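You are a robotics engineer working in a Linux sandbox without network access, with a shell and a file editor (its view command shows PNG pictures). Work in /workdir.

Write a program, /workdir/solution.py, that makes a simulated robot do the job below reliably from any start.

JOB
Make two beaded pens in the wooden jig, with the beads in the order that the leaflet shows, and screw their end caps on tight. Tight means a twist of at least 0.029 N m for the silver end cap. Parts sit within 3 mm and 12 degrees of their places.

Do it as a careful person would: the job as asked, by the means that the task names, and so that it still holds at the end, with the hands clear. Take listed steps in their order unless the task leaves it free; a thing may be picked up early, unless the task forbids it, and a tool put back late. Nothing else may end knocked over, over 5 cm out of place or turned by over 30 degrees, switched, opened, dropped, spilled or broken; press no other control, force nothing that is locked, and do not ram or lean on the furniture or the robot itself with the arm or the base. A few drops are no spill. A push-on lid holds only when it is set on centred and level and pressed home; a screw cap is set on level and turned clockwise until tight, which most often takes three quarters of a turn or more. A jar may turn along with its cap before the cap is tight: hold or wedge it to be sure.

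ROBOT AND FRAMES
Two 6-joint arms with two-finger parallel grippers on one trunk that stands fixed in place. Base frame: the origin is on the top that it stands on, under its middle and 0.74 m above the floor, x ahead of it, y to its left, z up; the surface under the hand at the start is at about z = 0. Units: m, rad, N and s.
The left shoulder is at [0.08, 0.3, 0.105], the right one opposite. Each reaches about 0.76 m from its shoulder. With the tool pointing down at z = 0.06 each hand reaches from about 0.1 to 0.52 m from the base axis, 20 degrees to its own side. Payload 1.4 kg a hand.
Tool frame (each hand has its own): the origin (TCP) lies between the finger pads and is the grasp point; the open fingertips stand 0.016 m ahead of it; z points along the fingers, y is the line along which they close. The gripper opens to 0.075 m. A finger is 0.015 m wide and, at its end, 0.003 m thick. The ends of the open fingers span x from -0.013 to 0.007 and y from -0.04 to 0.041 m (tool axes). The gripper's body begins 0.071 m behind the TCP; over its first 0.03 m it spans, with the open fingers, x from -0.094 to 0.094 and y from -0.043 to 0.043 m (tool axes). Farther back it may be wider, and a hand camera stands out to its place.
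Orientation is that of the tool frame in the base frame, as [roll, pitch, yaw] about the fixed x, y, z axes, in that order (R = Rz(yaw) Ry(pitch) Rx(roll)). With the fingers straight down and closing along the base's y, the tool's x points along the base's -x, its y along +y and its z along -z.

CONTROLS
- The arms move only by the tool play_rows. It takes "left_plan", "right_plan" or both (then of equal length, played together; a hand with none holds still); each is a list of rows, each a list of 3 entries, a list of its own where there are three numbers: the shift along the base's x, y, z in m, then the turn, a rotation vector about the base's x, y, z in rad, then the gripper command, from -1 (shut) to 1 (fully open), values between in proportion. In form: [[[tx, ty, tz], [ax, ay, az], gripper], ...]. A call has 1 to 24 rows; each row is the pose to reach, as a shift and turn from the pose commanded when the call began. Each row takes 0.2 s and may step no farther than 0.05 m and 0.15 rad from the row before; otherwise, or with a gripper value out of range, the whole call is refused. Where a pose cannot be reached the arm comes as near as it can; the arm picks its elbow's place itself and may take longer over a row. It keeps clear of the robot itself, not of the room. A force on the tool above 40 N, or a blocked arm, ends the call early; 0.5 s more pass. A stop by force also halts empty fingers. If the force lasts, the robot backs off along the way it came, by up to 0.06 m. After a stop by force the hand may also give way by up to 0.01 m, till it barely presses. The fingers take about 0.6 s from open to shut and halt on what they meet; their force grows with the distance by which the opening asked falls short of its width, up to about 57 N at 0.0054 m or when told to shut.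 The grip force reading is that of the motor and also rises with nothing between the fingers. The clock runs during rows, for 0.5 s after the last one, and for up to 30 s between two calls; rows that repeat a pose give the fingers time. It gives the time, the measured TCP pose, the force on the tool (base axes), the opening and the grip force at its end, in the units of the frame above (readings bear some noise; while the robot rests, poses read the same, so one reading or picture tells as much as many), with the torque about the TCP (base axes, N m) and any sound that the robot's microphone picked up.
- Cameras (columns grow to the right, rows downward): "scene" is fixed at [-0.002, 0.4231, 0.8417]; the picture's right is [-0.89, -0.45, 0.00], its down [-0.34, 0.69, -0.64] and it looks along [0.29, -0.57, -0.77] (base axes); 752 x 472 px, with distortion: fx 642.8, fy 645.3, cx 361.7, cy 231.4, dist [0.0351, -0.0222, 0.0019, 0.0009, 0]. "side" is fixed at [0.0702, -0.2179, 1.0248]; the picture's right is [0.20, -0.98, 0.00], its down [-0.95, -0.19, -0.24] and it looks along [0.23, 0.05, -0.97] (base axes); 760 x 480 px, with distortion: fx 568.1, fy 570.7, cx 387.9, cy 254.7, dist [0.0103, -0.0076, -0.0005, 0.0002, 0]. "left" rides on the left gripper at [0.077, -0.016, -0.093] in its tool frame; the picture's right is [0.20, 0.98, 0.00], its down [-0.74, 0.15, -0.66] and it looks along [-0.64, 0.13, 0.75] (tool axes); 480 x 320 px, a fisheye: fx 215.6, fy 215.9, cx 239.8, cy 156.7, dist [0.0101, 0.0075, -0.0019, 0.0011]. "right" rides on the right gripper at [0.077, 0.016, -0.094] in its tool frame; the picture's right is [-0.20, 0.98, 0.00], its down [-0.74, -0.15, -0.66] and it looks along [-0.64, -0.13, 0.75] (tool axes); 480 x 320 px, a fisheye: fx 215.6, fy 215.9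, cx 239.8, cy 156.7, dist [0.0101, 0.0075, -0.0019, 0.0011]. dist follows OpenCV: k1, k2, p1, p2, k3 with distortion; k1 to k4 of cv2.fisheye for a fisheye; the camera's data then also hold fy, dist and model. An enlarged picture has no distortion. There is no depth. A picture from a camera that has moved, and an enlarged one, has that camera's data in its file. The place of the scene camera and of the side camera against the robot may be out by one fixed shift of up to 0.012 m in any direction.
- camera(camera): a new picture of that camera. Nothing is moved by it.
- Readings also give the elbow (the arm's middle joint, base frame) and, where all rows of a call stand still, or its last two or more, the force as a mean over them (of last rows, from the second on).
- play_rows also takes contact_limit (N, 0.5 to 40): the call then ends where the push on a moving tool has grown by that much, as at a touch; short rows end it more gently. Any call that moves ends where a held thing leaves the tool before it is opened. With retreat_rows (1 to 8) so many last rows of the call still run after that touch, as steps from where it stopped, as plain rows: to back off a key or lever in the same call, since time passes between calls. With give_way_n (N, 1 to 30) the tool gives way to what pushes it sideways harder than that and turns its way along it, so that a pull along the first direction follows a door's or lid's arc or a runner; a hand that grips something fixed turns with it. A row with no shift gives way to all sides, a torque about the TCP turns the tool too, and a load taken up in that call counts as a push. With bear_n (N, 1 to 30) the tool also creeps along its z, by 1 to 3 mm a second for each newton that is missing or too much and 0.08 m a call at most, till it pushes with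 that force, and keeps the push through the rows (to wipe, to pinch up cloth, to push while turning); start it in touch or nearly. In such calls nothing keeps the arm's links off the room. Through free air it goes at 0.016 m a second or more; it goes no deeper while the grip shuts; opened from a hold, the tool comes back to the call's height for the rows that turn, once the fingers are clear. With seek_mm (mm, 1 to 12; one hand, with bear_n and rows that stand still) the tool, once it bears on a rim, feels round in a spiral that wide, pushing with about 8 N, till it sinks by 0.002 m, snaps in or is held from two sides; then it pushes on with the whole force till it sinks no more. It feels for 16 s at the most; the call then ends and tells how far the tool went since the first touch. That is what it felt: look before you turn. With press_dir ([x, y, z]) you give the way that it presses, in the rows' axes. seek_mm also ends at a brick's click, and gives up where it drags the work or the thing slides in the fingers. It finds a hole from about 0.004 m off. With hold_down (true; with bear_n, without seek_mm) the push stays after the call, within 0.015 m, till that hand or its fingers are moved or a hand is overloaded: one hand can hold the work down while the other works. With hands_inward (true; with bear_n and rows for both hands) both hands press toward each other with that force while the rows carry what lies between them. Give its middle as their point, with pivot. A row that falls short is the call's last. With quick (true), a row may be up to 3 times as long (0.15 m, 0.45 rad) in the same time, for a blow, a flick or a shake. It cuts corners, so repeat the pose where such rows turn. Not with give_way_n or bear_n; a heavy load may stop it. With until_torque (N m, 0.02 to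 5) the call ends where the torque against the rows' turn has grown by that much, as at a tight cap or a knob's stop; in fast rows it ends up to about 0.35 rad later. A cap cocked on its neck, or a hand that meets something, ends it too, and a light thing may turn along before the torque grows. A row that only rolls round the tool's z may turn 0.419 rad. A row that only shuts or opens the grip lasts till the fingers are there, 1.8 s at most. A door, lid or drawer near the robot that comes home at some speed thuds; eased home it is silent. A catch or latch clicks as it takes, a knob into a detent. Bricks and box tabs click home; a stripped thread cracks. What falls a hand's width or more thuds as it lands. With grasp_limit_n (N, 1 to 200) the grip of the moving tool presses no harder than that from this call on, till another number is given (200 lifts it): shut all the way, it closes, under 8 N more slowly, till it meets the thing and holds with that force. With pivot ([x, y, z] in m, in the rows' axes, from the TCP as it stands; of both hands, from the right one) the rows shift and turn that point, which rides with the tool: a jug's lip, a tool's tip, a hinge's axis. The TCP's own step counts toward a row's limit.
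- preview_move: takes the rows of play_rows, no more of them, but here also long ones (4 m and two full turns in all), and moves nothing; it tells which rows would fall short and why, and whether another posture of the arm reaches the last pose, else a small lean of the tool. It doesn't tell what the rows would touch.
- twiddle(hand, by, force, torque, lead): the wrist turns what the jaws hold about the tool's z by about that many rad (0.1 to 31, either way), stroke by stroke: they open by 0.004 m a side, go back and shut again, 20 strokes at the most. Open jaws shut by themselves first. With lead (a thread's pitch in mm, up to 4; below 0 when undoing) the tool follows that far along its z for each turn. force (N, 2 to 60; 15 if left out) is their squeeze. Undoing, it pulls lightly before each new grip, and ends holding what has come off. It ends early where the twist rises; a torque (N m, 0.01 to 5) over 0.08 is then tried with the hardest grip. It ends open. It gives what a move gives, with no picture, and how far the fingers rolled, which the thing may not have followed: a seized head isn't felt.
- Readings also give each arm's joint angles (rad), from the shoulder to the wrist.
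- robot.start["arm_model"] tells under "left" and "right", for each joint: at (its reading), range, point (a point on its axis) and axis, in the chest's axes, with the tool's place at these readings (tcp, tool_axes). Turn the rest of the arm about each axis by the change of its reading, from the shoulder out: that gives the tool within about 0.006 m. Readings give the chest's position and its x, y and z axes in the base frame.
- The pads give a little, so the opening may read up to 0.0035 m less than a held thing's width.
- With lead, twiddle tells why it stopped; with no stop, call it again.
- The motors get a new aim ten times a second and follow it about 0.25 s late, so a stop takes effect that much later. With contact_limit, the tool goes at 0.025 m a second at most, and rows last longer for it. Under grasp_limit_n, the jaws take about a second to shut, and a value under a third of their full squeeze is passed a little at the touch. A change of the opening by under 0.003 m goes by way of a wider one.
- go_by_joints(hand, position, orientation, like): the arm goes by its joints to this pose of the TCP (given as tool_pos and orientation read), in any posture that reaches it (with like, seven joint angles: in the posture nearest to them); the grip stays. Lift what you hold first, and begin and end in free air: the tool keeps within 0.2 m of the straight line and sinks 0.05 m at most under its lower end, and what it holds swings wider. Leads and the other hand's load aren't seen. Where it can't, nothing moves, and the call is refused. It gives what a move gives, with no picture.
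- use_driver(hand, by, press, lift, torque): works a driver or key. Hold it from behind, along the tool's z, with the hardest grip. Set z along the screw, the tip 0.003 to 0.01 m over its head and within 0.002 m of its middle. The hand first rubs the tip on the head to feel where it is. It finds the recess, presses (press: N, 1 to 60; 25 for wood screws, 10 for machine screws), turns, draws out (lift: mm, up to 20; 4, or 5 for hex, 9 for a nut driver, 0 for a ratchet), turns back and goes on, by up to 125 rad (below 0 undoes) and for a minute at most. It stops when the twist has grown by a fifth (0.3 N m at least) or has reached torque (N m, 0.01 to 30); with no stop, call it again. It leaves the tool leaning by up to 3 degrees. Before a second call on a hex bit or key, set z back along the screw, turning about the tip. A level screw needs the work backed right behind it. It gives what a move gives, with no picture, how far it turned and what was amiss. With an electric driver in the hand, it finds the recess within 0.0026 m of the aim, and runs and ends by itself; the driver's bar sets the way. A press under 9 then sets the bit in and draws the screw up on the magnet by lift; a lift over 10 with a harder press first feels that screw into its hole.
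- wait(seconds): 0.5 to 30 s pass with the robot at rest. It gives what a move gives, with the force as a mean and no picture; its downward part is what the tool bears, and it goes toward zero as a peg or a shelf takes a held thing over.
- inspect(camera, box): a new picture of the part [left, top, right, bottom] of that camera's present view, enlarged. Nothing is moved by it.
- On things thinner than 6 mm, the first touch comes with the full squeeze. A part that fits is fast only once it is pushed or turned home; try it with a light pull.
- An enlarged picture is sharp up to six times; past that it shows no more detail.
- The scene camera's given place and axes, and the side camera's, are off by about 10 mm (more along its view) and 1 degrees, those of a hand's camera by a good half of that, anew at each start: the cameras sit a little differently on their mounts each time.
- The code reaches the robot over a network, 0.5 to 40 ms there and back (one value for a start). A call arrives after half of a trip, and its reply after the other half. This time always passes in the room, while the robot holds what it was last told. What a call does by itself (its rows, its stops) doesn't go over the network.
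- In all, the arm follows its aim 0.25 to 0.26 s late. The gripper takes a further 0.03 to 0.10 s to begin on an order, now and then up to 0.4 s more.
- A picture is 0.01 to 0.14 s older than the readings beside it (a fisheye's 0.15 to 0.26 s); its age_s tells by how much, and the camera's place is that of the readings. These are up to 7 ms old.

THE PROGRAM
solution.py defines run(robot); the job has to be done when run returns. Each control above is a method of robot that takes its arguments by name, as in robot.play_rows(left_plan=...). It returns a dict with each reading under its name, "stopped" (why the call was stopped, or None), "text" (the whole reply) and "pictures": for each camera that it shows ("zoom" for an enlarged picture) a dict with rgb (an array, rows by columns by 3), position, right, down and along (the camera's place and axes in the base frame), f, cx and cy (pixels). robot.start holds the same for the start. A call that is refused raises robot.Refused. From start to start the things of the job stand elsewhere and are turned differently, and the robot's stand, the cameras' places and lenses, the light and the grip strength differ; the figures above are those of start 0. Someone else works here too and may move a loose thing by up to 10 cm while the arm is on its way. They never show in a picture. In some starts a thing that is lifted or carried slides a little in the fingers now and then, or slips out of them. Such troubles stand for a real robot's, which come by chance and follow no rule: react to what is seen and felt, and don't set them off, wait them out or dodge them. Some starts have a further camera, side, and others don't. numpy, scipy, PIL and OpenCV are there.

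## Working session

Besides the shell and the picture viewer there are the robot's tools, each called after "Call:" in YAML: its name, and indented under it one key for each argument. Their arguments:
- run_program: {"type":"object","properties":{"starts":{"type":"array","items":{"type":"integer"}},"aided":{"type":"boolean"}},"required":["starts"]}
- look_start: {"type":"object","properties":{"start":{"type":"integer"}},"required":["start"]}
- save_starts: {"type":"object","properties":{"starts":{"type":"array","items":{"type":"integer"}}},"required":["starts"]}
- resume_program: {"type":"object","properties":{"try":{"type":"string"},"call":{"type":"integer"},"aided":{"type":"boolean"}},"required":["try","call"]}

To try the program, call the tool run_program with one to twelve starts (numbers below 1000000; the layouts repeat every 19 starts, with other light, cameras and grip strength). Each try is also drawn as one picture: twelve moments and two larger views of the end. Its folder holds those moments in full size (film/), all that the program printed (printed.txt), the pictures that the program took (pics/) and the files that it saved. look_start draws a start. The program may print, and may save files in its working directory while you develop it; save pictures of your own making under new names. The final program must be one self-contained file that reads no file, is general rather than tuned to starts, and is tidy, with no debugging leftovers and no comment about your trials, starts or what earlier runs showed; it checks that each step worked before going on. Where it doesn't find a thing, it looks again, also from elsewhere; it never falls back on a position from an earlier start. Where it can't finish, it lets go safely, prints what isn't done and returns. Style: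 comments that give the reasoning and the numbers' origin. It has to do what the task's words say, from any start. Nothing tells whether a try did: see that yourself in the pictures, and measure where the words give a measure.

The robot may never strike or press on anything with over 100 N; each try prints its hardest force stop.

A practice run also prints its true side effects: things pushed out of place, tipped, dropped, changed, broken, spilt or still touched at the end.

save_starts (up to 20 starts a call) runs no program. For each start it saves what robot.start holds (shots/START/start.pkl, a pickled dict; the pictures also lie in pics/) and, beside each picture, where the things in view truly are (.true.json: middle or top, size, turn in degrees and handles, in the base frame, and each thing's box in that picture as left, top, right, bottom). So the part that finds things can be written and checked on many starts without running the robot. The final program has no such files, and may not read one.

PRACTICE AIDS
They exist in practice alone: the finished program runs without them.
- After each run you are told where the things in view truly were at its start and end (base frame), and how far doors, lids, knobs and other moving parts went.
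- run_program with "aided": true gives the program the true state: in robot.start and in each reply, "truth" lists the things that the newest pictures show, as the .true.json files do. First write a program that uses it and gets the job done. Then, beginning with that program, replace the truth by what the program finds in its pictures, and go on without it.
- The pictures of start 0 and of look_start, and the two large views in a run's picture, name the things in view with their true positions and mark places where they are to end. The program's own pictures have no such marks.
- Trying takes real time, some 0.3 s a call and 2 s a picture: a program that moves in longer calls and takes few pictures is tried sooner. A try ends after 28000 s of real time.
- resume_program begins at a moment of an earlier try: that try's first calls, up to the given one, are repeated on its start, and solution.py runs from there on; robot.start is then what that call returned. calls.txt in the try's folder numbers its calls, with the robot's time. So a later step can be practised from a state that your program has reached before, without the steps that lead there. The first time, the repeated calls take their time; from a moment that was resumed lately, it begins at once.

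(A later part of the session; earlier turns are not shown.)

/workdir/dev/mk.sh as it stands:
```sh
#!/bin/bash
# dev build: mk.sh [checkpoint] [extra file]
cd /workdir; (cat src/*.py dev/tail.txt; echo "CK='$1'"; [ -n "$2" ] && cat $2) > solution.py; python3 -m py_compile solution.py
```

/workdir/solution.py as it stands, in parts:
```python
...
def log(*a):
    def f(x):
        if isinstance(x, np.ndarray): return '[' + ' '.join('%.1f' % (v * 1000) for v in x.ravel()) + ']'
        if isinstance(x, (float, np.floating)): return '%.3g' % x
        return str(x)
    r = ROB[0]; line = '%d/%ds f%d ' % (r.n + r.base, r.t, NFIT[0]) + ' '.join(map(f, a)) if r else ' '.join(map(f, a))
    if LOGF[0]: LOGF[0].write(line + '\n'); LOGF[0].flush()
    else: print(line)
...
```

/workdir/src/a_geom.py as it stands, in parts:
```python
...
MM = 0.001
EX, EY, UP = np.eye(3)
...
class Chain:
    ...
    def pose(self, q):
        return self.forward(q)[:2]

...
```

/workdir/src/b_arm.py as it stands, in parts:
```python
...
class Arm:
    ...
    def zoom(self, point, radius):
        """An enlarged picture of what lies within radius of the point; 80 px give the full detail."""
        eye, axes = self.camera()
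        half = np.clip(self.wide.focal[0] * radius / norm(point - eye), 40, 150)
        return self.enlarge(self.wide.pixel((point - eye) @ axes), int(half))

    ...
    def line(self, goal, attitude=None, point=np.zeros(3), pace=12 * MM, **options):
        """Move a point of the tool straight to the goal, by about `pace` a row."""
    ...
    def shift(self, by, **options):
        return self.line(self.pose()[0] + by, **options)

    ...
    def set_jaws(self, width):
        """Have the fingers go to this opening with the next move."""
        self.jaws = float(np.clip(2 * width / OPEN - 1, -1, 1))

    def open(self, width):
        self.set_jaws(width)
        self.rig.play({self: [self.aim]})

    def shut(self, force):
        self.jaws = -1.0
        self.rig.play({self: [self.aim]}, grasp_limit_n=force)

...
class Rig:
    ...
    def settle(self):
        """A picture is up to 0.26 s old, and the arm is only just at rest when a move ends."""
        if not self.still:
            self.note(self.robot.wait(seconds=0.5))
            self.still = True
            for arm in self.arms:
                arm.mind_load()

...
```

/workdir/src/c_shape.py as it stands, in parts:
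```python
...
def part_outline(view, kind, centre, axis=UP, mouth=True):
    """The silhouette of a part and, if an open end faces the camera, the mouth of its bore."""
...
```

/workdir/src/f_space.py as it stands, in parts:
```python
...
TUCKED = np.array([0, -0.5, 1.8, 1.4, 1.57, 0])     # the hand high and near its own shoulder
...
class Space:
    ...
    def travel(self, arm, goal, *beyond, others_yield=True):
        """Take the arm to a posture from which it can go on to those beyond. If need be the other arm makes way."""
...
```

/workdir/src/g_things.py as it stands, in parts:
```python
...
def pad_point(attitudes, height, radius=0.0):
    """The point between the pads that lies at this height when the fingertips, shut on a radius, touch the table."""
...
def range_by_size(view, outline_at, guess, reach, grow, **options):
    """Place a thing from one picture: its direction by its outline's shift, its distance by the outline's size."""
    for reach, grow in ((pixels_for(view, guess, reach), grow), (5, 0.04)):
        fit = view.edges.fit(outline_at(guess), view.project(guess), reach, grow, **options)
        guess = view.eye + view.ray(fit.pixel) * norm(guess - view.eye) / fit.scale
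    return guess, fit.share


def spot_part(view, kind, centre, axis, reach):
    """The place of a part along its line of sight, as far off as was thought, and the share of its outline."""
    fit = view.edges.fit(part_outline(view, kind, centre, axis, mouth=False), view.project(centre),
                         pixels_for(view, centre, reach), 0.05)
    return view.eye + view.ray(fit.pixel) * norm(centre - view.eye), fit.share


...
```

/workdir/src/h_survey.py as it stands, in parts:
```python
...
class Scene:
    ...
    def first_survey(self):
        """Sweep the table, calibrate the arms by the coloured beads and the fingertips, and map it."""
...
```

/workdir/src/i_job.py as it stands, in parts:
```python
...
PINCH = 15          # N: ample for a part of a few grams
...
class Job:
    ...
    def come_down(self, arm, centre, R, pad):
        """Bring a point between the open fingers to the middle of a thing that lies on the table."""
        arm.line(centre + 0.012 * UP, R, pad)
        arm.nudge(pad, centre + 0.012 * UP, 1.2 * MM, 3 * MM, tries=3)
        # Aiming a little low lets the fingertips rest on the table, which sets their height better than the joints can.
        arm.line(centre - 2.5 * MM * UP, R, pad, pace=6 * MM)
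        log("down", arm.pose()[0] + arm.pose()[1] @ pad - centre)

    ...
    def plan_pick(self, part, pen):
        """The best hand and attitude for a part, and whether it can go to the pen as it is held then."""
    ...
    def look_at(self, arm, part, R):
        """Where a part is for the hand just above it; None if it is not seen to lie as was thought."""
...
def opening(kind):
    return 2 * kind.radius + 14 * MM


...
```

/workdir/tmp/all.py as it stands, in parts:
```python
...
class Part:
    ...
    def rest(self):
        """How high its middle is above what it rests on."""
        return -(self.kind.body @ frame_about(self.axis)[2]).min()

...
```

```bash
cd /workdir; cat > dev/sum.sh <<'EOF'
#!/bin/bash
# summary of a run's logs
for d in /workdir/runs/$1_*; do f=$d/log.txt; echo "$(basename $d): steps $(grep -c STEP $f) put $(grep -c 'STEP put_down' $f) exam $(grep -c examined $f) dips $(grep -c ' dip ' $f) pen $(grep -c ' pen ' $f) astray $(grep -c ASTRAY $f) strokes $(grep ' strokes ' $f | awk '{printf "%s:%s ",$4,$5}') sunk $(grep ' cap ' $f | awk '{if ($4==0 && p) printf "%s@%s ",p,t; p=$NF; t=$4} END {print p"@"t}') | $(grep TROUBLE $f | cut -d' ' -f5- | tr '\n' ';')"; done
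EOF
chmod +x dev/sum.sh; dev/sum.sh 060; grep ' cap ' runs/060_start212/log.txt | cut -c1-100 | head -24
```

```text
060_start209: steps 27 put 0 exam 0 dips 10 pen 6 astray 0 strokes right:23 right:23  sunk 1.7@4.89 1.74@4.89 | 
060_start210: steps 29 put 0 exam 1 dips 10 pen 6 astray 0 strokes right:23 left:23  sunk 1.55@4.89 1.5@4.89 | pink bead is not where it was seen ;
060_start211: steps 30 put 1 exam 1 dips 10 pen 6 astray 0 strokes right:23 left:23  sunk 1.56@4.89 1.64@4.89 | 
060_start212: steps 27 put 0 exam 0 dips 10 pen 7 astray 0 strokes right:23 left:23  sunk 1.62@4.89 1.54@4.89 | 
060_start213: steps 27 put 0 exam 0 dips 10 pen 6 astray 0 strokes right:23 right:23  sunk 1.65@4.89 1.61@4.89 | 
060_start214: steps 27 put 0 exam 0 dips 10 pen 6 astray 0 strokes right:23 left:23  sunk 1.55@4.89 1.68@4.89 | 
541/517s f111 cap 0 0.711 2.61 [0.1 0.8 -0.5] 0
550/533s f112 cap 0.306 0.748 2.38 [-0.0 -0.1 0.0] 0
559/550s f113 cap 0.611 0.752 2.21 [-0.0 -0.0 0.0] 0
567/565s f114 cap 0.917 0.766 2.02 [-0.1 -0.4 0.2] 0
575/580s f115 cap 1.22 0.764 1.87 [-0.0 -0.0 0.0] 0.0346
584/597s f116 cap 1.53 0.707 1.74 [-0.0 -0.3 0.1] 0.153
592/612s f117 cap 1.83 0.745 1.6 [0.0 0.2 -0.1] 0.234
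601/628s f118 cap 2.14 0.757 1.45 [0.0 0.0 -0.0] 0.315
611/645s f119 cap 2.44 0.77 1.32 [0.0 0.2 -0.1] 0.513
620/661s f120 cap 2.75 0.769 1.15 [0.0 0.2 -0.1] 0.658
628/677s f121 cap 3.06 0.742 1.07 [0.1 0.5 -0.3] 0.787
637/693s f122 cap 3.36 0.73 0.904 [0.0 0.1 -0.1] 0.929
645/708s f123 cap 3.67 0.711 0.695 [0.0 0.2 -0.1] 1.08
653/724s f124 cap 3.97 0.721 0.62 [-0.0 -0.2 0.1] 1.21
662/740s f125 cap 4.28 0.692 0.697 [0.1 0.7 -0.4] 1.38
673/758s f126 cap 4.58 0.743 0.601 [-0.0 -0.2 0.1] 1.46
682/774s f127 cap 4.89 0.757 0.626 [0.0 0.2 -0.1] 1.62
729/833s f136 cap 0 0.618 2.74 [0.6 0.2 -0.3] 0
738/850s f137 cap 0.306 0.672 2.54 [1.0 0.3 -0.4] 0
748/867s f138 cap 0.611 0.7 2.35 [1.1 0.4 -0.5] 0
758/884s f139 cap 0.917 0.669 2.11 [0.6 0.2 -0.2] 0
766/899s f140 cap 1.22 0.677 2.01 [1.2 0.4 -0.5] 0.0531
774/914s f141 cap 1.53 0.71 1.8 [0.6 0.2 -0.2] 0.153
782/930s f142 cap 1.83 0.729 1.72 [1.0 0.3 -0.4] 0.245
```

View /workdir/runs/060_start212/film.png

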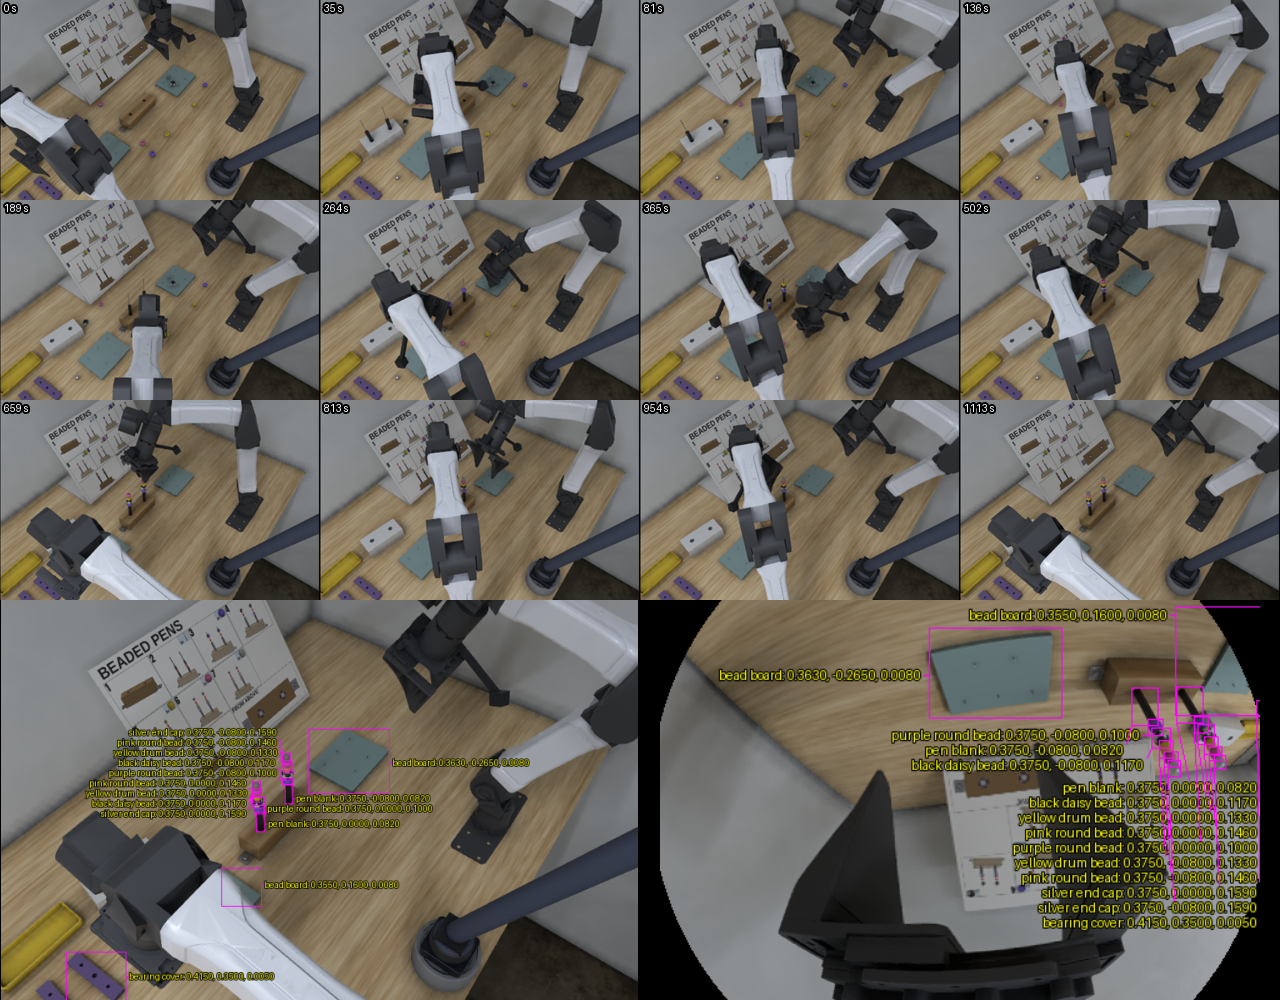

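Call:
run_program:
  starts: [215,216,217,218,219,220,221]

```text
start 215: the program ran to its end; ended at 1090 s after 893 calls; force stops 0; side effects: none; picture: runs/061_start215/film.png
truly, at the start (base frame, m): pen blank middle [0.463, 0.227, 0.082], turned -84.0 degrees; purple round bead middle [0.26, 0.033, 0.008], turned -111.0 degrees; black daisy bead middle [0.304, 0.006, 0.009], turned -84.0 degrees; yellow drum bead middle [0.601, 0.09, 0.007], turned -155.0 degrees; pink round bead middle [0.535, 0.247, 0.007], turned 40.0 degrees; pen blank middle [0.467, 0.155, 0.082], turned -84.0 degrees; purple round bead middle [0.198, -0.116, 0.008], turned 61.0 degrees; black daisy bead middle [0.229, -0.035, 0.009], turned -22.0 degrees; yellow drum bead middle [0.457, -0.199, 0.007], turned -4.0 degrees; pink round bead middle [0.155, -0.164, 0.007], turned 145.0 degrees; silver end cap middle [0.443, 0.067, 0.007], turned 48.0 degrees; silver end cap middle [0.191, -0.026, 0.007], turned -67.0 degrees; bearing cover middle [0.415, 0.35, 0.005], turned -87.0 degrees; bead board middle [0.355, -0.24, 0.008], turned -90.0 degrees; pen blank rack middle [0.464, 0.191, 0.02], turned -84.0 degrees; bearing cover middle [0.415, 0.41, 0.005], turned -93.0 degrees
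truly, at the end (base frame, m): pen blank middle [0.375, -0.08, 0.082], turned -95.0 degrees; purple round bead middle [0.375, -0.08, 0.1], turned -133.0 degrees; black daisy bead middle [0.375, 0.0, 0.117], turned -119.0 degrees; yellow drum bead middle [0.375, 0.0, 0.133], turned 169.0 degrees; pink round bead middle [0.375, -0.001, 0.146], turned -23.0 degrees; pen blank middle [0.375, 0.0, 0.082], turned -34.0 degrees; purple round bead middle [0.375, 0.0, 0.1], turned 81.0 degrees; black daisy bead middle [0.375, -0.081, 0.117], turned -45.0 degrees; yellow drum bead middle [0.375, -0.08, 0.133], turned 17.0 degrees; pink round bead middle [0.375, -0.08, 0.146], turned 169.0 degrees; silver end cap middle [0.375, 0.0, 0.159], turned -1.0 degrees; silver end cap middle [0.375, -0.08, 0.159], turned 143.0 degrees; crank handle middle [0.287, 0.371, 0.009], turned -90.0 degrees; bead board middle [0.355, -0.24, 0.008], turned -90.0 degrees; bead board middle [0.355, 0.16, 0.008], turned -90.0 degrees; bearing cover middle [0.415, 0.35, 0.005], turned -87.0 degrees
Both pens are made.

start 216: the program ran to its end; ended at 1199 s after 940 calls; force stops 0; side effects: none; picture: runs/061_start216/film.png
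truly, at the start (base frame, m): pen blank middle [0.513, 0.19, 0.082], turned -97.0 degrees; purple round bead middle [0.684, 0.076, 0.008], turned 151.0 degrees; black daisy bead middle [0.456, -0.062, 0.009], turned -132.0 degrees; yellow drum bead middle [0.306, 0.272, 0.007], turned -145.0 degrees; pink round bead middle [0.44, 0.173, 0.007], turned -115.0 degrees; pen blank middle [0.501, 0.119, 0.082], turned -97.0 degrees; purple round bead middle [0.264, -0.245, 0.008], turned -8.0 degrees; black daisy bead middle [0.412, -0.245, 0.009], turned 28.0 degrees; yellow drum bead middle [0.277, -0.122, 0.017], turned 33.0 degrees; pink round bead middle [0.227, -0.044, 0.008], turned 93.0 degrees; silver end cap middle [0.197, 0.043, 0.007], turned 153.0 degrees; silver end cap middle [0.419, -0.201, 0.007], turned 141.0 degrees; bearing cover middle [0.415, 0.35, 0.005], turned -87.0 degrees; bearing cover middle [0.415, 0.41, 0.005], turned -93.0 degrees; crank handle middle [0.287, 0.371, 0.009], turned -90.0 degrees; bead board middle [0.355, 0.16, 0.008], turned -90.0 degrees
truly, at the end (base frame, m): pen blank middle [0.375, -0.08, 0.082], turned -155.0 degrees; purple round bead middle [0.375, 0.0, 0.1], turned 153.0 degrees; black daisy bead middle [0.375, 0.0, 0.117], turned 168.0 degrees; yellow drum bead middle [0.375, 0.0, 0.133], turned 164.0 degrees; pink round bead middle [0.375, -0.08, 0.146], turned -161.0 degrees; pen blank middle [0.375, 0.0, 0.082], turned -155.0 degrees; purple round bead middle [0.375, -0.08, 0.1], turned 35.0 degrees; black daisy bead middle [0.374, -0.08, 0.117], turned 52.0 degrees; yellow drum bead middle [0.374, -0.08, 0.133], turned 24.0 degrees; pink round bead middle [0.375, 0.0, 0.146], turned 116.0 degrees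; silver end cap middle [0.375, 0.0, 0.159], turned -66.0 degrees; silver end cap middle [0.375, -0.08, 0.159], turned 81.0 degrees; crank handle middle [0.287, 0.371, 0.009], turned -90.0 degrees; bead board middle [0.255, -0.129, 0.008], turned -91.0 degrees; bead board middle [0.355, 0.16, 0.008], turned -90.0 degrees; bearing cover middle [0.415, 0.35, 0.005], turned -87.0 degrees
Trouble: the fingers missed the purple bead
Trouble: the fingers missed the purple bead
Both pens are made.

start 217: the program ran to its end; ended at 1043 s after 805 calls; force stops 0; side effects: none; picture: runs/061_start217/film.png
truly, at the start (base frame, m): pen blank middle [0.557, 0.208, 0.082], turned -98.0 degrees; purple round bead middle [0.234, 0.197, 0.008], turned -67.0 degrees; black daisy bead middle [0.474, 0.158, 0.009], turned 36.0 degrees; yellow drum bead middle [0.193, -0.062, 0.007], turned -61.0 degrees; pink round bead middle [0.328, 0.027, 0.007], turned -26.0 degrees; pen blank middle [0.545, 0.137, 0.082], turned -98.0 degrees; purple round bead middle [0.503, -0.002, 0.008], turned 163.0 degrees; black daisy bead middle [0.502, -0.092, 0.009], turned 50.0 degrees; yellow drum bead middle [0.257, -0.162, 0.007], turned -156.0 degrees; pink round bead middle [0.482, -0.137, 0.007], turned -50.0 degrees; silver end cap middle [0.238, 0.026, 0.007], turned 124.0 degrees; silver end cap middle [0.45, -0.27, 0.007], turned 170.0 degrees; bearing cover middle [0.415, 0.35, 0.005], turned -87.0 degrees; bead board middle [0.355, -0.24, 0.008], turned -90.0 degrees; bearing cover middle [0.415, 0.41, 0.005], turned -93.0 degrees; crank handle middle [0.287, 0.371, 0.009], turned -90.0 degrees
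truly, at the end (base frame, m): pen blank middle [0.375, 0.0, 0.082], turned -91.0 degrees; purple round bead middle [0.374, 0.0, 0.1], turned -39.0 degrees; black daisy bead middle [0.375, -0.08, 0.117], turned -1.0 degrees; yellow drum bead middle [0.374, 0.0, 0.133], turned -35.0 degrees; pink round bead middle [0.374, 0.001, 0.146], turned -45.0 degrees; pen blank middle [0.375, -0.08, 0.082], turned 146.0 degrees; purple round bead middle [0.375, -0.08, 0.1], turned 153.0 degrees; black daisy bead middle [0.374, 0.001, 0.117], turned 50.0 degrees; yellow drum bead middle [0.375, -0.08, 0.133], turned -142.0 degrees; pink round bead middle [0.375, -0.08, 0.146], turned -24.0 degrees; silver end cap middle [0.374, 0.001, 0.159], turned 6.0 degrees; silver end cap middle [0.375, -0.08, 0.159], turned 113.0 degrees; crank handle middle [0.287, 0.371, 0.009], turned -90.0 degrees; bead board middle [0.355, -0.24, 0.008], turned -90.0 degrees; bead board middle [0.355, 0.16, 0.008], turned -90.0 degrees; bearing cover middle [0.415, 0.35, 0.005], turned -87.0 degrees
Both pens are made.

start 218: the program ran to its end; ended at 1112 s after 854 calls; force stops 0; side effects: none; picture: runs/061_start218/film.png
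truly, at the start (base frame, m): pen blank middle [0.483, 0.183, 0.082], turned -100.0 degrees; purple round bead middle [0.327, 0.182, 0.018], turned -121.0 degrees; black daisy bead middle [0.421, 0.249, 0.009], turned -125.0 degrees; yellow drum bead middle [0.218, -0.041, 0.007], turned -8.0 degrees; pink round bead middle [0.639, 0.141, 0.007], turned -133.0 degrees; pen blank middle [0.468, 0.113, 0.082], turned -100.0 degrees; purple round bead middle [0.513, -0.172, 0.008], turned 1.0 degrees; black daisy bead middle [0.302, -0.026, 0.009], turned 164.0 degrees; yellow drum bead middle [0.243, -0.171, 0.007], turned -108.0 degrees; pink round bead middle [0.473, -0.083, 0.007], turned -171.0 degrees; silver end cap middle [0.391, 0.291, 0.007], turned 94.0 degrees; silver end cap middle [0.45, -0.233, 0.007], turned 99.0 degrees; bearing cover middle [0.415, 0.35, 0.005], turned -87.0 degrees; bead board middle [0.355, -0.24, 0.008], turned -90.0 degrees; bearing cover middle [0.415, 0.41, 0.005], turned -93.0 degrees; crank handle middle [0.287, 0.371, 0.009], turned -90.0 degrees
truly, at the end (base frame, m): pen blank middle [0.375, -0.08, 0.082], turned -95.0 degrees; purple round bead middle [0.375, 0.0, 0.1], turned -160.0 degrees; black daisy bead middle [0.374, -0.08, 0.117], turned -171.0 degrees; yellow drum bead middle [0.374, -0.08, 0.133], turned -5.0 degrees; pink round bead middle [0.375, 0.0, 0.146], turned 173.0 degrees; pen blank middle [0.375, 0.0, 0.082], turned -34.0 degrees; purple round bead middle [0.374, -0.08, 0.1], turned 7.0 degrees; black daisy bead middle [0.375, 0.0, 0.117], turned 172.0 degrees; yellow drum bead middle [0.375, 0.0, 0.133], turned -71.0 degrees; pink round bead middle [0.374, -0.08, 0.146], turned 150.0 degrees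; silver end cap middle [0.375, -0.08, 0.159], turned -87.0 degrees; silver end cap middle [0.375, 0.0, 0.159], turned 40.0 degrees; crank handle middle [0.287, 0.371, 0.009], turned -90.0 degrees; bead board middle [0.355, -0.24, 0.008], turned -90.0 degrees; bead board middle [0.288, 0.18, 0.008], turned -99.0 degrees; bearing cover middle [0.415, 0.35, 0.005], turned -87.0 degrees
Both pens are made.

start 219: the program ran to its end; ended at 1094 s after 880 calls; force stops 0; side effects: none; picture: runs/061_start219/film.png
truly, at the start (base frame, m): pen blank middle [0.432, 0.194, 0.082], turned -115.0 degrees; purple round bead middle [0.189, -0.129, 0.008], turned 35.0 degrees; black daisy bead middle [0.119, -0.133, 0.009], turned -157.0 degrees; yellow drum bead middle [0.543, 0.232, 0.007], turned -37.0 degrees; pink round bead middle [0.342, -0.022, 0.007], turned -136.0 degrees; pen blank middle [0.399, 0.13, 0.082], turned -115.0 degrees; purple round bead middle [0.364, -0.122, 0.008], turned -23.0 degrees; black daisy bead middle [0.174, -0.241, 0.01], turned -43.0 degrees; yellow drum bead middle [0.034, -0.134, 0.007], turned 86.0 degrees; pink round bead middle [0.384, -0.202, 0.007], turned -123.0 degrees; silver end cap middle [0.222, 0.006, 0.007], turned -48.0 degrees; silver end cap middle [0.231, -0.139, 0.007], turned 115.0 degrees; catch tray middle [0.43, 0.375, 0.009], turned -90.0 degrees; bearing cover middle [0.315, 0.35, 0.005], turned -87.0 degrees; pen blank rack middle [0.415, 0.163, 0.02], turned -115.0 degrees; leaflet middle [0.518, -0.167, 0.133], turned -90.0 degrees
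truly, at the end (base frame, m): pen blank middle [0.275, -0.08, 0.082], turned -153.0 degrees; purple round bead middle [0.275, 0.0, 0.1], turned 52.0 degrees; black daisy bead middle [0.275, -0.081, 0.117], turned -133.0 degrees; yellow drum bead middle [0.275, -0.081, 0.133], turned -93.0 degrees; pink round bead middle [0.275, -0.081, 0.146], turned 148.0 degrees; pen blank middle [0.275, 0.0, 0.082], turned -95.0 degrees; purple round bead middle [0.275, -0.081, 0.1], turned -9.0 degrees; black daisy bead middle [0.275, 0.0, 0.117], turned 9.0 degrees; yellow drum bead middle [0.275, 0.0, 0.133], turned 79.0 degrees; pink round bead middle [0.275, 0.0, 0.146], turned -90.0 degrees; silver end cap middle [0.275, 0.0, 0.159], turned -54.0 degrees; silver end cap middle [0.275, -0.081, 0.159], turned 21.0 degrees; bead board middle [0.255, -0.24, 0.008], turned -90.0 degrees; crank handle middle [0.187, 0.371, 0.009], turned -90.0 degrees; bearing cover middle [0.315, 0.35, 0.005], turned -87.0 degrees; bearing cover middle [0.315, 0.41, 0.005], turned -93.0 degrees
Both pens are made.

start 220: the program ran to its end; ended at 1070 s after 850 calls; force stops 0; side effects: none; picture: runs/061_start220/film.png
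truly, at the start (base frame, m): pen blank middle [0.439, 0.329, 0.082], turned -89.0 degrees; purple round bead middle [0.413, 0.162, 0.008], turned -79.0 degrees; black daisy bead middle [0.393, 0.102, 0.009], turned 71.0 degrees; yellow drum bead middle [0.108, 0.152, 0.007], turned -88.0 degrees; pink round bead middle [0.501, 0.321, 0.007], turned -176.0 degrees; pen blank middle [0.437, 0.257, 0.082], turned -89.0 degrees; purple round bead middle [0.133, -0.198, 0.008], turned -96.0 degrees; black daisy bead middle [0.199, -0.156, 0.009], turned 83.0 degrees; yellow drum bead middle [0.169, 0.105, 0.007], turned 128.0 degrees; pink round bead middle [0.388, -0.113, 0.007], turned -65.0 degrees; silver end cap middle [0.262, 0.103, 0.007], turned 170.0 degrees; silver end cap middle [0.421, 0.015, 0.007], turned 59.0 degrees; pen blank rack middle [0.437, 0.293, 0.02], turned -89.0 degrees; bead board middle [0.305, 0.31, 0.008], turned -90.0 degrees; bead board middle [0.305, -0.09, 0.008], turned -90.0 degrees; leaflet middle [0.589, 0.01, 0.133], turned -90.0 degrees
truly, at the end (base frame, m): pen blank middle [0.325, 0.07, 0.082], turned -95.0 degrees; purple round bead middle [0.325, 0.07, 0.1], turned -78.0 degrees; black daisy bead middle [0.325, 0.15, 0.117], turned 45.0 degrees; yellow drum bead middle [0.324, 0.15, 0.133], turned -152.0 degrees; pink round bead middle [0.325, 0.15, 0.146], turned 120.0 degrees; pen blank middle [0.325, 0.15, 0.082], turned -96.0 degrees; purple round bead middle [0.325, 0.15, 0.1], turned -33.0 degrees; black daisy bead middle [0.325, 0.07, 0.117], turned 81.0 degrees; yellow drum bead middle [0.324, 0.07, 0.133], turned 90.0 degrees; pink round bead middle [0.325, 0.07, 0.146], turned -76.0 degrees; silver end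 cap middle [0.325, 0.07, 0.159], turned 82.0 degrees; silver end cap middle [0.325, 0.15, 0.159], turned -72.0 degrees; bead board middle [0.305, 0.31, 0.008], turned -90.0 degrees; pen blank rack middle [0.437, 0.293, 0.02], turned -89.0 degrees; crank handle middle [0.237, 0.521, 0.009], turned -90.0 degrees; bead board middle [0.305, -0.09, 0.008], turned -90.0 degrees
Both pens are made.

start 221: the program ran to its end; ended at 1051 s after 835 calls; force stops 0; side effects: none; picture: runs/061_start221/film.png
truly, at the start (base frame, m): pen blank middle [0.397, 0.196, 0.082], turned -90.0 degrees; purple round bead middle [0.402, -0.045, 0.008], turned -5.0 degrees; black daisy bead middle [0.214, 0.283, 0.009], turned 22.0 degrees; yellow drum bead middle [0.217, 0.046, 0.007], turned -21.0 degrees; pink round bead middle [0.299, 0.286, 0.007], turned -62.0 degrees; pen blank middle [0.394, 0.124, 0.082], turned -90.0 degrees; purple round bead middle [0.386, -0.083, 0.008], turned 92.0 degrees; black daisy bead middle [0.351, -0.158, 0.009], turned -154.0 degrees; yellow drum bead middle [0.257, -0.387, 0.007], turned 107.0 degrees; pink round bead middle [0.311, -0.162, 0.007], turned 9.0 degrees; silver end cap middle [0.232, -0.135, 0.007], turned 91.0 degrees; silver end cap middle [0.325, -0.081, 0.007], turned 15.0 degrees; catch tray middle [0.43, 0.375, 0.009], turned -90.0 degrees; bearing cover middle [0.315, 0.35, 0.005], turned -87.0 degrees; pen blank rack middle [0.395, 0.16, 0.02], turned -90.0 degrees; bearing cover middle [0.315, 0.41, 0.005], turned -93.0 degrees
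truly, at the end (base frame, m): pen blank middle [0.275, -0.08, 0.082], turned -155.0 degrees; purple round bead middle [0.275, -0.08, 0.1], turned -23.0 degrees; black daisy bead middle [0.275, -0.08, 0.117], turned -86.0 degrees; yellow drum bead middle [0.276, -0.08, 0.133], turned -40.0 degrees; pink round bead middle [0.275, 0.0, 0.146], turned 172.0 degrees; pen blank middle [0.275, 0.0, 0.082], turned -155.0 degrees; purple round bead middle [0.275, 0.0, 0.1], turned 97.0 degrees; black daisy bead middle [0.274, 0.0, 0.117], turned -147.0 degrees; yellow drum bead middle [0.274, 0.0, 0.133], turned -154.0 degrees; pink round bead middle [0.276, -0.08, 0.146], turned 19.0 degrees; silver end cap middle [0.275, -0.08, 0.159], turned -132.0 degrees; silver end cap middle [0.275, 0.0, 0.159], turned 60.0 degrees; bead board middle [0.255, -0.24, 0.008], turned -90.0 degrees; crank handle middle [0.187, 0.371, 0.009], turned -90.0 degrees; bearing cover middle [0.315, 0.35, 0.005], turned -87.0 degrees; bearing cover middle [0.315, 0.41, 0.005], turned -93.0 degrees
Both pens are made.
```

```bash
cd /workdir; dev/sum.sh 061; grep -E "pick|seen|down|width|TROUBLE|examined|put " runs/061_start216/log.txt | sed -n 3,34p | cut -c1-140
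```

```text
061_start215: steps 27 put 0 exam 0 dips 10 pen 6 astray 0 strokes right:23 left:23  sunk 1.73@4.89 2.29@4.89 | 
061_start216: steps 34 put 2 exam 1 dips 10 pen 6 astray 0 strokes right:23 left:23  sunk 2.06@4.89 2.19@4.89 | fingers missed the purple bead ;fingers missed the purple bead ;
061_start217: steps 27 put 0 exam 0 dips 10 pen 6 astray 0 strokes right:23 right:23  sunk 1.72@4.89 1.35@4.89 | 
061_start218: steps 29 put 1 exam 0 dips 10 pen 6 astray 0 strokes right:23 left:23  sunk 1.29@5.19 1.76@4.89 | 
061_start219: steps 30 put 1 exam 1 dips 10 pen 6 astray 0 strokes right:23 left:23  sunk 2.05@4.89 2.53@4.89 | 
061_start220: steps 27 put 0 exam 0 dips 10 pen 6 astray 0 strokes left:23 left:23  sunk 2.31@4.89 2.62@4.89 | 
061_start221: steps 29 put 1 exam 0 dips 10 pen 6 astray 0 strokes right:23 right:23  sunk 1.74@4.89 1.61@4.89 | 
145/160s f24 pick [264.1 -240.2 7.4] [0.0 0.0 1000.0] right 0.782 -0.175 0.55 True
150/165s f25 seen 0.759 0.5 True [-0.5 -4.7 1.4]
152/167s f25 down [0.2 -0.7 0.6]
153/169s f25 width 0.0175
182/189s f32 pick [680.6 81.2 7.4] [0.0 0.0 1000.0] left 11.1 0.0187 0.66 False
187/201s f33 seen 0.708 0.264 True [5.9 -0.9 3.2]
192/206s f33 down [1.5 -0.3 3.7]
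193/208s f33 width 0
195/210s f33 TROUBLE the fingers missed the purple bead 
197/210s f33 pick [680.6 81.2 7.4] [0.0 0.0 1000.0] left 12 -0.353 0.72 False
202/217s f34 seen 0.68 0 True [-11.5 -2.0 4.1]
205/220s f35 seen 0.772 0.5 True [-2.0 -5.0 11.0]
209/224s f35 down [-0.5 -1.8 4.0]
210/227s f35 width 0.0003
212/229s f35 TROUBLE the fingers missed the purple bead 
214/229s f35 pick [680.6 81.2 7.4] [0.0 0.0 1000.0] left 13.2 -1.46 0.66 False
219/237s f36 seen 0.696 0 True [-11.4 -1.4 2.9]
222/239s f37 seen 0.753 0.5 True [-11.3 -1.1 3.6]
225/243s f37 down [1.2 0.1 3.5]
226/245s f37 width 0.0173
227/246s f37 STEP put_down
227/246s f37 put [272.9 74.7 7.4] 2.78 0.665 0.00518
234/261s f37 pick [274.7 71.9 7.4] [0.0 0.0 1000.0] left 0.721 -0.873 0.55 True
239/265s f38 seen 0.722 0.412 True [-0.2 -0.3 -0.1]
241/267s f38 down [-1.0 1.5 0.6]
242/269s f38 width 0.0167
282/300s f47 pick [416.0 -244.0 8.9] [0.0 0.0 1000.0] right 0.721 0.175 0.55 True
287/306s f48 seen 0.715 0.5 True [-2.3 -1.2 1.3]
289/309s f48 down [0.7 -0.9 1.2]
290/310s f48 width 0.0196
319/333s f55 pick [460.0 -60.0 8.9] [0.0 0.0 1000.0] right 1.09 -4.54 0.55 True
324/339s f56 seen 0.738 0.5 True [-2.6 -1.0 2.1]
```

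```bash
cd /workdir && cat dev/fm2.py | head -20; python3 dev/fm2.py 5 300 061_start216:32:37; grep -h -A4 " pick \[6[0-9][0-9]" runs/05[0345]*/log.txt runs/06*/log.txt | grep -E "pick|seen|down|width" | cut -d' ' -f3- | cut -c1-110 | head -70
```

```text
"""montage from several runs: fm2.py cols size RUN:a:b ..."""
import sys,glob,cv2,numpy as np
cols=int(sys.argv[1]); H=int(sys.argv[2]); ims=[]
for a in sys.argv[3:]:
    r,*ab=a.split(':'); d='/workdir/tmp/fit' if r=='tmp' else sorted(glob.glob(f'/workdir/runs/*{r}*'))[-1]+'/fit'
    for i in (range(*map(int,ab)) if len(ab)>1 else [int(ab[0])]):
        im=cv2.imread(f'{d}/{i:03d}.jpg')
        if im is None: continue
        im=cv2.resize(im,(H,H),interpolation=cv2.INTER_AREA); im=(255*(im/255.)**0.8).astype(np.uint8); cv2.putText(im,f'{r[-3:]}:{i}',(3,14),0,0.5,(0,255,255),1); ims.append(im)
ims+=[ims[0]*0]*(-len(ims)%cols); cv2.imwrite('/workdir/tmp/m.png',np.vstack([np.hstack(ims[i:i+cols]) for i in range(0,len(ims),cols)]))
pick [616.3 237.4 6.3] [0.0 0.0 1000.0] left 1.5 0.698 0.66 True
seen 0.755 0.5 True [0.3 -1.1 7.7]
down [0.9 -0.3 1.4]
width 0.0157
pick [683.2 82.7 7.4] [0.0 0.0 1000.0] left 11.1 -0.179 0.72 False
seen 0.632 0 True [1.8 -1.9 6.7]
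seen 0.753 0.5 True [3.4 -2.1 6.0]
down [1.8 0.8 3.4]
width 0.0165
pick [614.7 265.0 7.4] [0.0 0.0 1000.0] left 1.99 -0.524 0.55 True
seen 0.726 0.5 True [2.7 -0.5 2.2]
down [-0.1 0.2 1.4]
width 0.0176
pick [637.0 141.7 6.3] [0.0 0.0 1000.0] left 9.64 -0.873 0.72 False
seen 0.698 0.5 True [1.1 0.1 1.7]
down [-0.2 -0.1 -0.3]
width 0.0154
STEP put_down
pick [676.6 -13.3 7.4] [0.0 0.0 1000.0] left 12.2 0.0337 0.72 False
seen 0.67 0.5 True [4.5 0.4 6.0]
down [2.3 0.1 4.9]
width 0.0167
STEP put_down
pick [615.9 191.5 6.3] [0.0 0.0 1000.0] left 1.65 0.349 0.55 True
seen 0.717 0.5 True [1.9 -0.3 4.1]
down [0.2 0.1 0.5]
width 0.0154
pick [612.5 169.0 7.0] [0.0 0.0 1000.0] left 0.864 0.175 0.55 True
seen 0.749 0.349 True [1.8 -0.4 4.9]
down [0.0 1.0 0.9]
width 0.0145
pick [614.1 235.6 6.3] [0.0 0.0 1000.0] left 1.51 0.698 0.66 True
seen 0.163 -0.25 False [1.5 -11.7 -3.9]
seen 0.137 -0.25 False [9.6 -3.7 -4.2]
pick [667.1 317.0 6.3] [0.0 0.0 1000.0] left 2.19 0 0.66 True
seen 0.709 0.5 True [1.9 2.1 4.7]
down [-0.1 0.2 0.5]
width 0.0149
pick [615.7 262.7 7.4] [0.0 0.0 1000.0] left 3.73 -0.524 0.55 True
seen 0.747 0.5 True [1.2 2.9 3.9]
down [-0.6 0.1 0.7]
width 0.0176
pick [680.6 81.2 7.4] [0.0 0.0 1000.0] left 11.1 0.0187 0.66 False
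seen 0.708 0.264 True [5.9 -0.9 3.2]
down [1.5 -0.3 3.7]
width 0
pick [680.6 81.2 7.4] [0.0 0.0 1000.0] left 12 -0.353 0.72 False
seen 0.68 0 True [-11.5 -2.0 4.1]
seen 0.772 0.5 True [-2.0 -5.0 11.0]
down [-0.5 -1.8 4.0]
width 0.0003
pick [680.6 81.2 7.4] [0.0 0.0 1000.0] left 13.2 -1.46 0.66 False
seen 0.696 0 True [-11.4 -1.4 2.9]
seen 0.753 0.5 True [-11.3 -1.1 3.6]
down [1.2 0.1 3.5]
width 0.0173
pick [636.8 143.1 6.3] [0.0 0.0 1000.0] left 9.25 -0.873 0.72 False
seen 0.644 0.5 True [2.4 0.8 3.8]
down [-0.1 0.1 0.3]
width 0.0156
STEP put_down
```

View /workdir/tmp/m.png

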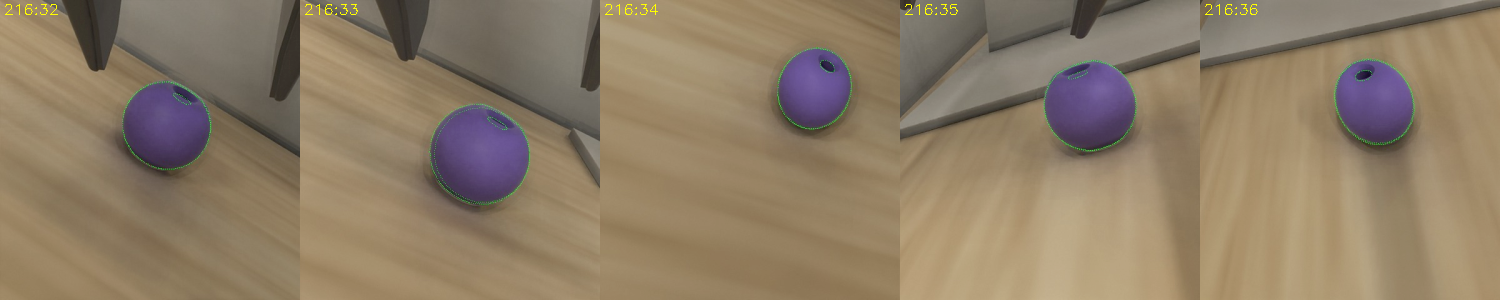

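```bash
cd /workdir && cat > tmp/far.py <<'EOF'
def DEV(job):
    job.scene.first_survey(); sc = job.scene
    part = max((p for p in sc.parts), key=lambda p: p.centre[0]); kind = part.kind
    for trial in range(6):
        pick = job.plan_pick(part, None)
        if pick is None: log('RES unreachable', part.centre); break
        _, arm, q, R, _ = pick
        arm.set_jaws(opening(kind)); job.space.travel(arm, *q)
        centre = job.look_at(arm, part, R)
        if centre is None: log('RES unseen'); break
        pad = pad_point(R, part.rest(), kind.radius)
        job.come_down(arm, centre, R, pad)
        off = lambda: arm.pose()[0] + arm.pose()[1] @ pad - centre
        a = off()
        if trial % 2:
            arm.open(2 * kind.radius + 5 * MM); arm.line(centre - 2.5 * MM * UP, R, pad)
        b = off(); arm.shut(PINCH); c = off(); w = arm.width; p0 = arm.pose()[0]
        arm.shift(0.012 * UP); arm.rig.settle()
        guess = arm.pose()[0] + arm.pose()[1] @ pad; view = arm.zoom(guess, 0.028)
        seen, _ = spot_part(view, kind, guess, UP, 15 * MM)
        seen, share = range_by_size(view, lambda at: part_outline(view, kind, at, UP), seen, 3 * MM, 0.08)
        log('RES', trial % 2, 'tilt', np.arcsin(-R[2, 0]), 'bank', R[2, 1], 'pad', pad, 'seen', centre - part.centre, a, b, c, 'w', w * 1000, 'inhand', (seen - arm.pose()[0]) @ arm.pose()[1], share)
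        arm.line(p0, pace=4 * MM); arm.open(opening(kind)); arm.shift(0.05 * UP)
        part.centre = np.r_[(centre if w > 0.01 else seen)[:2], part.centre[2]]
        job.space.travel(arm, TUCKED)
EOF
dev/mk.sh "" tmp/far.py
```

```text
(no output)
```

Call:
run_program:
  starts: [216,235,254]

```text
start 216: the program ran to its end; ended at 76 s after 73 calls; force stops 0; side effects: none; picture: runs/062_start216/film.png
truly, at the start (base frame, m): pen blank middle [0.513, 0.19, 0.082], turned -97.0 degrees; purple round bead middle [0.684, 0.076, 0.008], turned 151.0 degrees; black daisy bead middle [0.456, -0.062, 0.009], turned -132.0 degrees; yellow drum bead middle [0.306, 0.272, 0.007], turned -145.0 degrees; pink round bead middle [0.44, 0.173, 0.007], turned -115.0 degrees; pen blank middle [0.501, 0.119, 0.082], turned -97.0 degrees; purple round bead middle [0.264, -0.245, 0.008], turned -8.0 degrees; black daisy bead middle [0.412, -0.245, 0.009], turned 28.0 degrees; yellow drum bead middle [0.277, -0.122, 0.017], turned 33.0 degrees; pink round bead middle [0.227, -0.044, 0.008], turned 93.0 degrees; silver end cap middle [0.197, 0.043, 0.007], turned 153.0 degrees; silver end cap middle [0.419, -0.201, 0.007], turned 141.0 degrees; bearing cover middle [0.415, 0.35, 0.005], turned -87.0 degrees; bearing cover middle [0.415, 0.41, 0.005], turned -93.0 degrees; crank handle middle [0.287, 0.371, 0.009], turned -90.0 degrees; bead board middle [0.355, 0.16, 0.008], turned -90.0 degrees
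truly, at the end (base frame, m): pen blank middle [0.513, 0.19, 0.082], turned -97.0 degrees; purple round bead middle [0.72, 0.165, 0.008], turned 149.0 degrees; black daisy bead middle [0.456, -0.062, 0.009], turned -132.0 degrees; yellow drum bead middle [0.306, 0.272, 0.007], turned -145.0 degrees; pink round bead middle [0.44, 0.173, 0.007], turned -115.0 degrees; pen blank middle [0.501, 0.119, 0.082], turned -97.0 degrees; purple round bead middle [0.264, -0.245, 0.008], turned -8.0 degrees; black daisy bead middle [0.412, -0.245, 0.009], turned 28.0 degrees; yellow drum bead middle [0.277, -0.122, 0.017], turned 33.0 degrees; pink round bead middle [0.227, -0.044, 0.008], turned 93.0 degrees; silver end cap middle [0.197, 0.043, 0.007], turned 153.0 degrees; silver end cap middle [0.419, -0.201, 0.007], turned 141.0 degrees; pen blank rack middle [0.507, 0.155, 0.02], turned -97.0 degrees; bead board middle [0.255, -0.129, 0.008], turned -91.0 degrees; leaflet middle [0.627, -0.177, 0.133], turned -93.0 degrees; catch tray middle [0.53, 0.375, 0.009], turned -90.0 degrees

start 235: the program ran to its end; ended at 74 s after 73 calls; force stops 0; side effects: none; picture: runs/062_start235/film.png
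truly, at the start (base frame, m): pen blank middle [0.513, 0.19, 0.082], turned -97.0 degrees; purple round bead middle [0.684, 0.076, 0.008], turned 151.0 degrees; black daisy bead middle [0.456, -0.062, 0.009], turned -132.0 degrees; yellow drum bead middle [0.306, 0.272, 0.007], turned -145.0 degrees; pink round bead middle [0.44, 0.173, 0.007], turned -115.0 degrees; pen blank middle [0.501, 0.119, 0.082], turned -97.0 degrees; purple round bead middle [0.264, -0.245, 0.008], turned -8.0 degrees; black daisy bead middle [0.412, -0.245, 0.009], turned 28.0 degrees; yellow drum bead middle [0.277, -0.122, 0.017], turned 33.0 degrees; pink round bead middle [0.227, -0.044, 0.008], turned 93.0 degrees; silver end cap middle [0.197, 0.043, 0.007], turned 153.0 degrees; silver end cap middle [0.419, -0.201, 0.007], turned 141.0 degrees; bearing cover middle [0.415, 0.35, 0.005], turned -87.0 degrees; bearing cover middle [0.415, 0.41, 0.005], turned -93.0 degrees; crank handle middle [0.287, 0.371, 0.009], turned -90.0 degrees; bead board middle [0.355, 0.16, 0.008], turned -90.0 degrees
truly, at the end (base frame, m): pen blank middle [0.513, 0.19, 0.082], turned -97.0 degrees; purple round bead middle [0.684, 0.076, 0.008], turned 151.0 degrees; black daisy bead middle [0.456, -0.062, 0.009], turned -132.0 degrees; yellow drum bead middle [0.306, 0.272, 0.007], turned -145.0 degrees; pink round bead middle [0.44, 0.173, 0.007], turned -115.0 degrees; pen blank middle [0.501, 0.119, 0.082], turned -97.0 degrees; purple round bead middle [0.264, -0.245, 0.008], turned -8.0 degrees; black daisy bead middle [0.412, -0.245, 0.009], turned 28.0 degrees; yellow drum bead middle [0.277, -0.122, 0.017], turned 33.0 degrees; pink round bead middle [0.227, -0.044, 0.008], turned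 93.0 degrees; silver end cap middle [0.197, 0.043, 0.007], turned 153.0 degrees; silver end cap middle [0.419, -0.201, 0.007], turned 141.0 degrees; pen blank rack middle [0.507, 0.155, 0.02], turned -97.0 degrees; bead board middle [0.255, -0.129, 0.008], turned -91.0 degrees; leaflet middle [0.627, -0.177, 0.133], turned -93.0 degrees; bead board middle [0.355, 0.16, 0.008], turned -90.0 degrees

start 254: the program ran to its end; ended at 188 s after 155 calls; force stops 0; side effects: none; picture: runs/062_start254/film.png
truly, at the start (base frame, m): pen blank middle [0.513, 0.19, 0.082], turned -97.0 degrees; purple round bead middle [0.684, 0.076, 0.008], turned 151.0 degrees; black daisy bead middle [0.456, -0.062, 0.009], turned -132.0 degrees; yellow drum bead middle [0.306, 0.272, 0.007], turned -145.0 degrees; pink round bead middle [0.44, 0.173, 0.007], turned -115.0 degrees; pen blank middle [0.501, 0.119, 0.082], turned -97.0 degrees; purple round bead middle [0.264, -0.245, 0.008], turned -8.0 degrees; black daisy bead middle [0.412, -0.245, 0.009], turned 28.0 degrees; yellow drum bead middle [0.277, -0.122, 0.017], turned 33.0 degrees; pink round bead middle [0.227, -0.044, 0.008], turned 93.0 degrees; silver end cap middle [0.197, 0.043, 0.007], turned 153.0 degrees; silver end cap middle [0.419, -0.201, 0.007], turned 141.0 degrees; bearing cover middle [0.415, 0.35, 0.005], turned -87.0 degrees; bearing cover middle [0.415, 0.41, 0.005], turned -93.0 degrees; crank handle middle [0.287, 0.371, 0.009], turned -90.0 degrees; bead board middle [0.355, 0.16, 0.008], turned -90.0 degrees
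truly, at the end (base frame, m): pen blank middle [0.513, 0.19, 0.082], turned -97.0 degrees; purple round bead middle [0.702, 0.074, 0.009], turned 146.0 degrees; black daisy bead middle [0.456, -0.062, 0.009], turned -132.0 degrees; yellow drum bead middle [0.306, 0.272, 0.007], turned -145.0 degrees; pink round bead middle [0.44, 0.173, 0.007], turned -115.0 degrees; pen blank middle [0.501, 0.119, 0.082], turned -97.0 degrees; purple round bead middle [0.264, -0.245, 0.008], turned -8.0 degrees; black daisy bead middle [0.412, -0.245, 0.009], turned 28.0 degrees; yellow drum bead middle [0.277, -0.122, 0.017], turned 33.0 degrees; pink round bead middle [0.227, -0.044, 0.008], turned 93.0 degrees; silver end cap middle [0.197, 0.043, 0.007], turned 153.0 degrees; silver end cap middle [0.419, -0.201, 0.007], turned 141.0 degrees; pen blank rack middle [0.507, 0.155, 0.02], turned -97.0 degrees; bead board middle [0.255, -0.129, 0.008], turned -91.0 degrees; leaflet middle [0.627, -0.177, 0.133], turned -93.0 degrees; catch tray middle [0.53, 0.375, 0.009], turned -90.0 degrees
```

```bash
cd /workdir && for d in runs/062_*; do echo $d; grep -E "RES|Error" $d/log.txt | cut -d' ' -f4- | cut -c1-200; done
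```

```text
runs/062_start216
unseen
runs/062_start235
unseen
runs/062_start254
0 tilt 0.66 bank -0.386 pad [5.0 0.0 13.0] seen [6.2 -1.3 1.3] [0.9 -0.9 4.2] [0.9 -0.9 4.2] [3.1 -1.5 1.9] w 16.6 inhand [8.3 0.3 12.3] 0.684
1 tilt 0.72 bank -0.367 pad [5.0 0.0 12.7] seen [0.6 -0.9 1.2] [0.7 -0.1 3.4] [0.6 -0.2 2.4] [0.6 -1.0 2.0] w 16.6 inhand [8.2 0.3 12.2] 0.715
0 tilt 0.72 bank -0.367 pad [5.0 0.0 12.7] seen [4.2 -2.6 1.8] [1.1 -0.1 3.4] [1.1 -0.1 3.4] [1.6 -0.6 1.4] w 16.6 inhand [8.4 0.3 11.7] 0.761
1 tilt 0.72 bank -0.367 pad [5.0 0.0 12.7] seen [4.6 -1.8 2.6] [1.7 -0.9 2.9] [1.1 -0.7 0.7] [1.1 -0.7 -0.4] w 16.6 inhand [9.0 -0.0 9.7] 0.733
unseen
```

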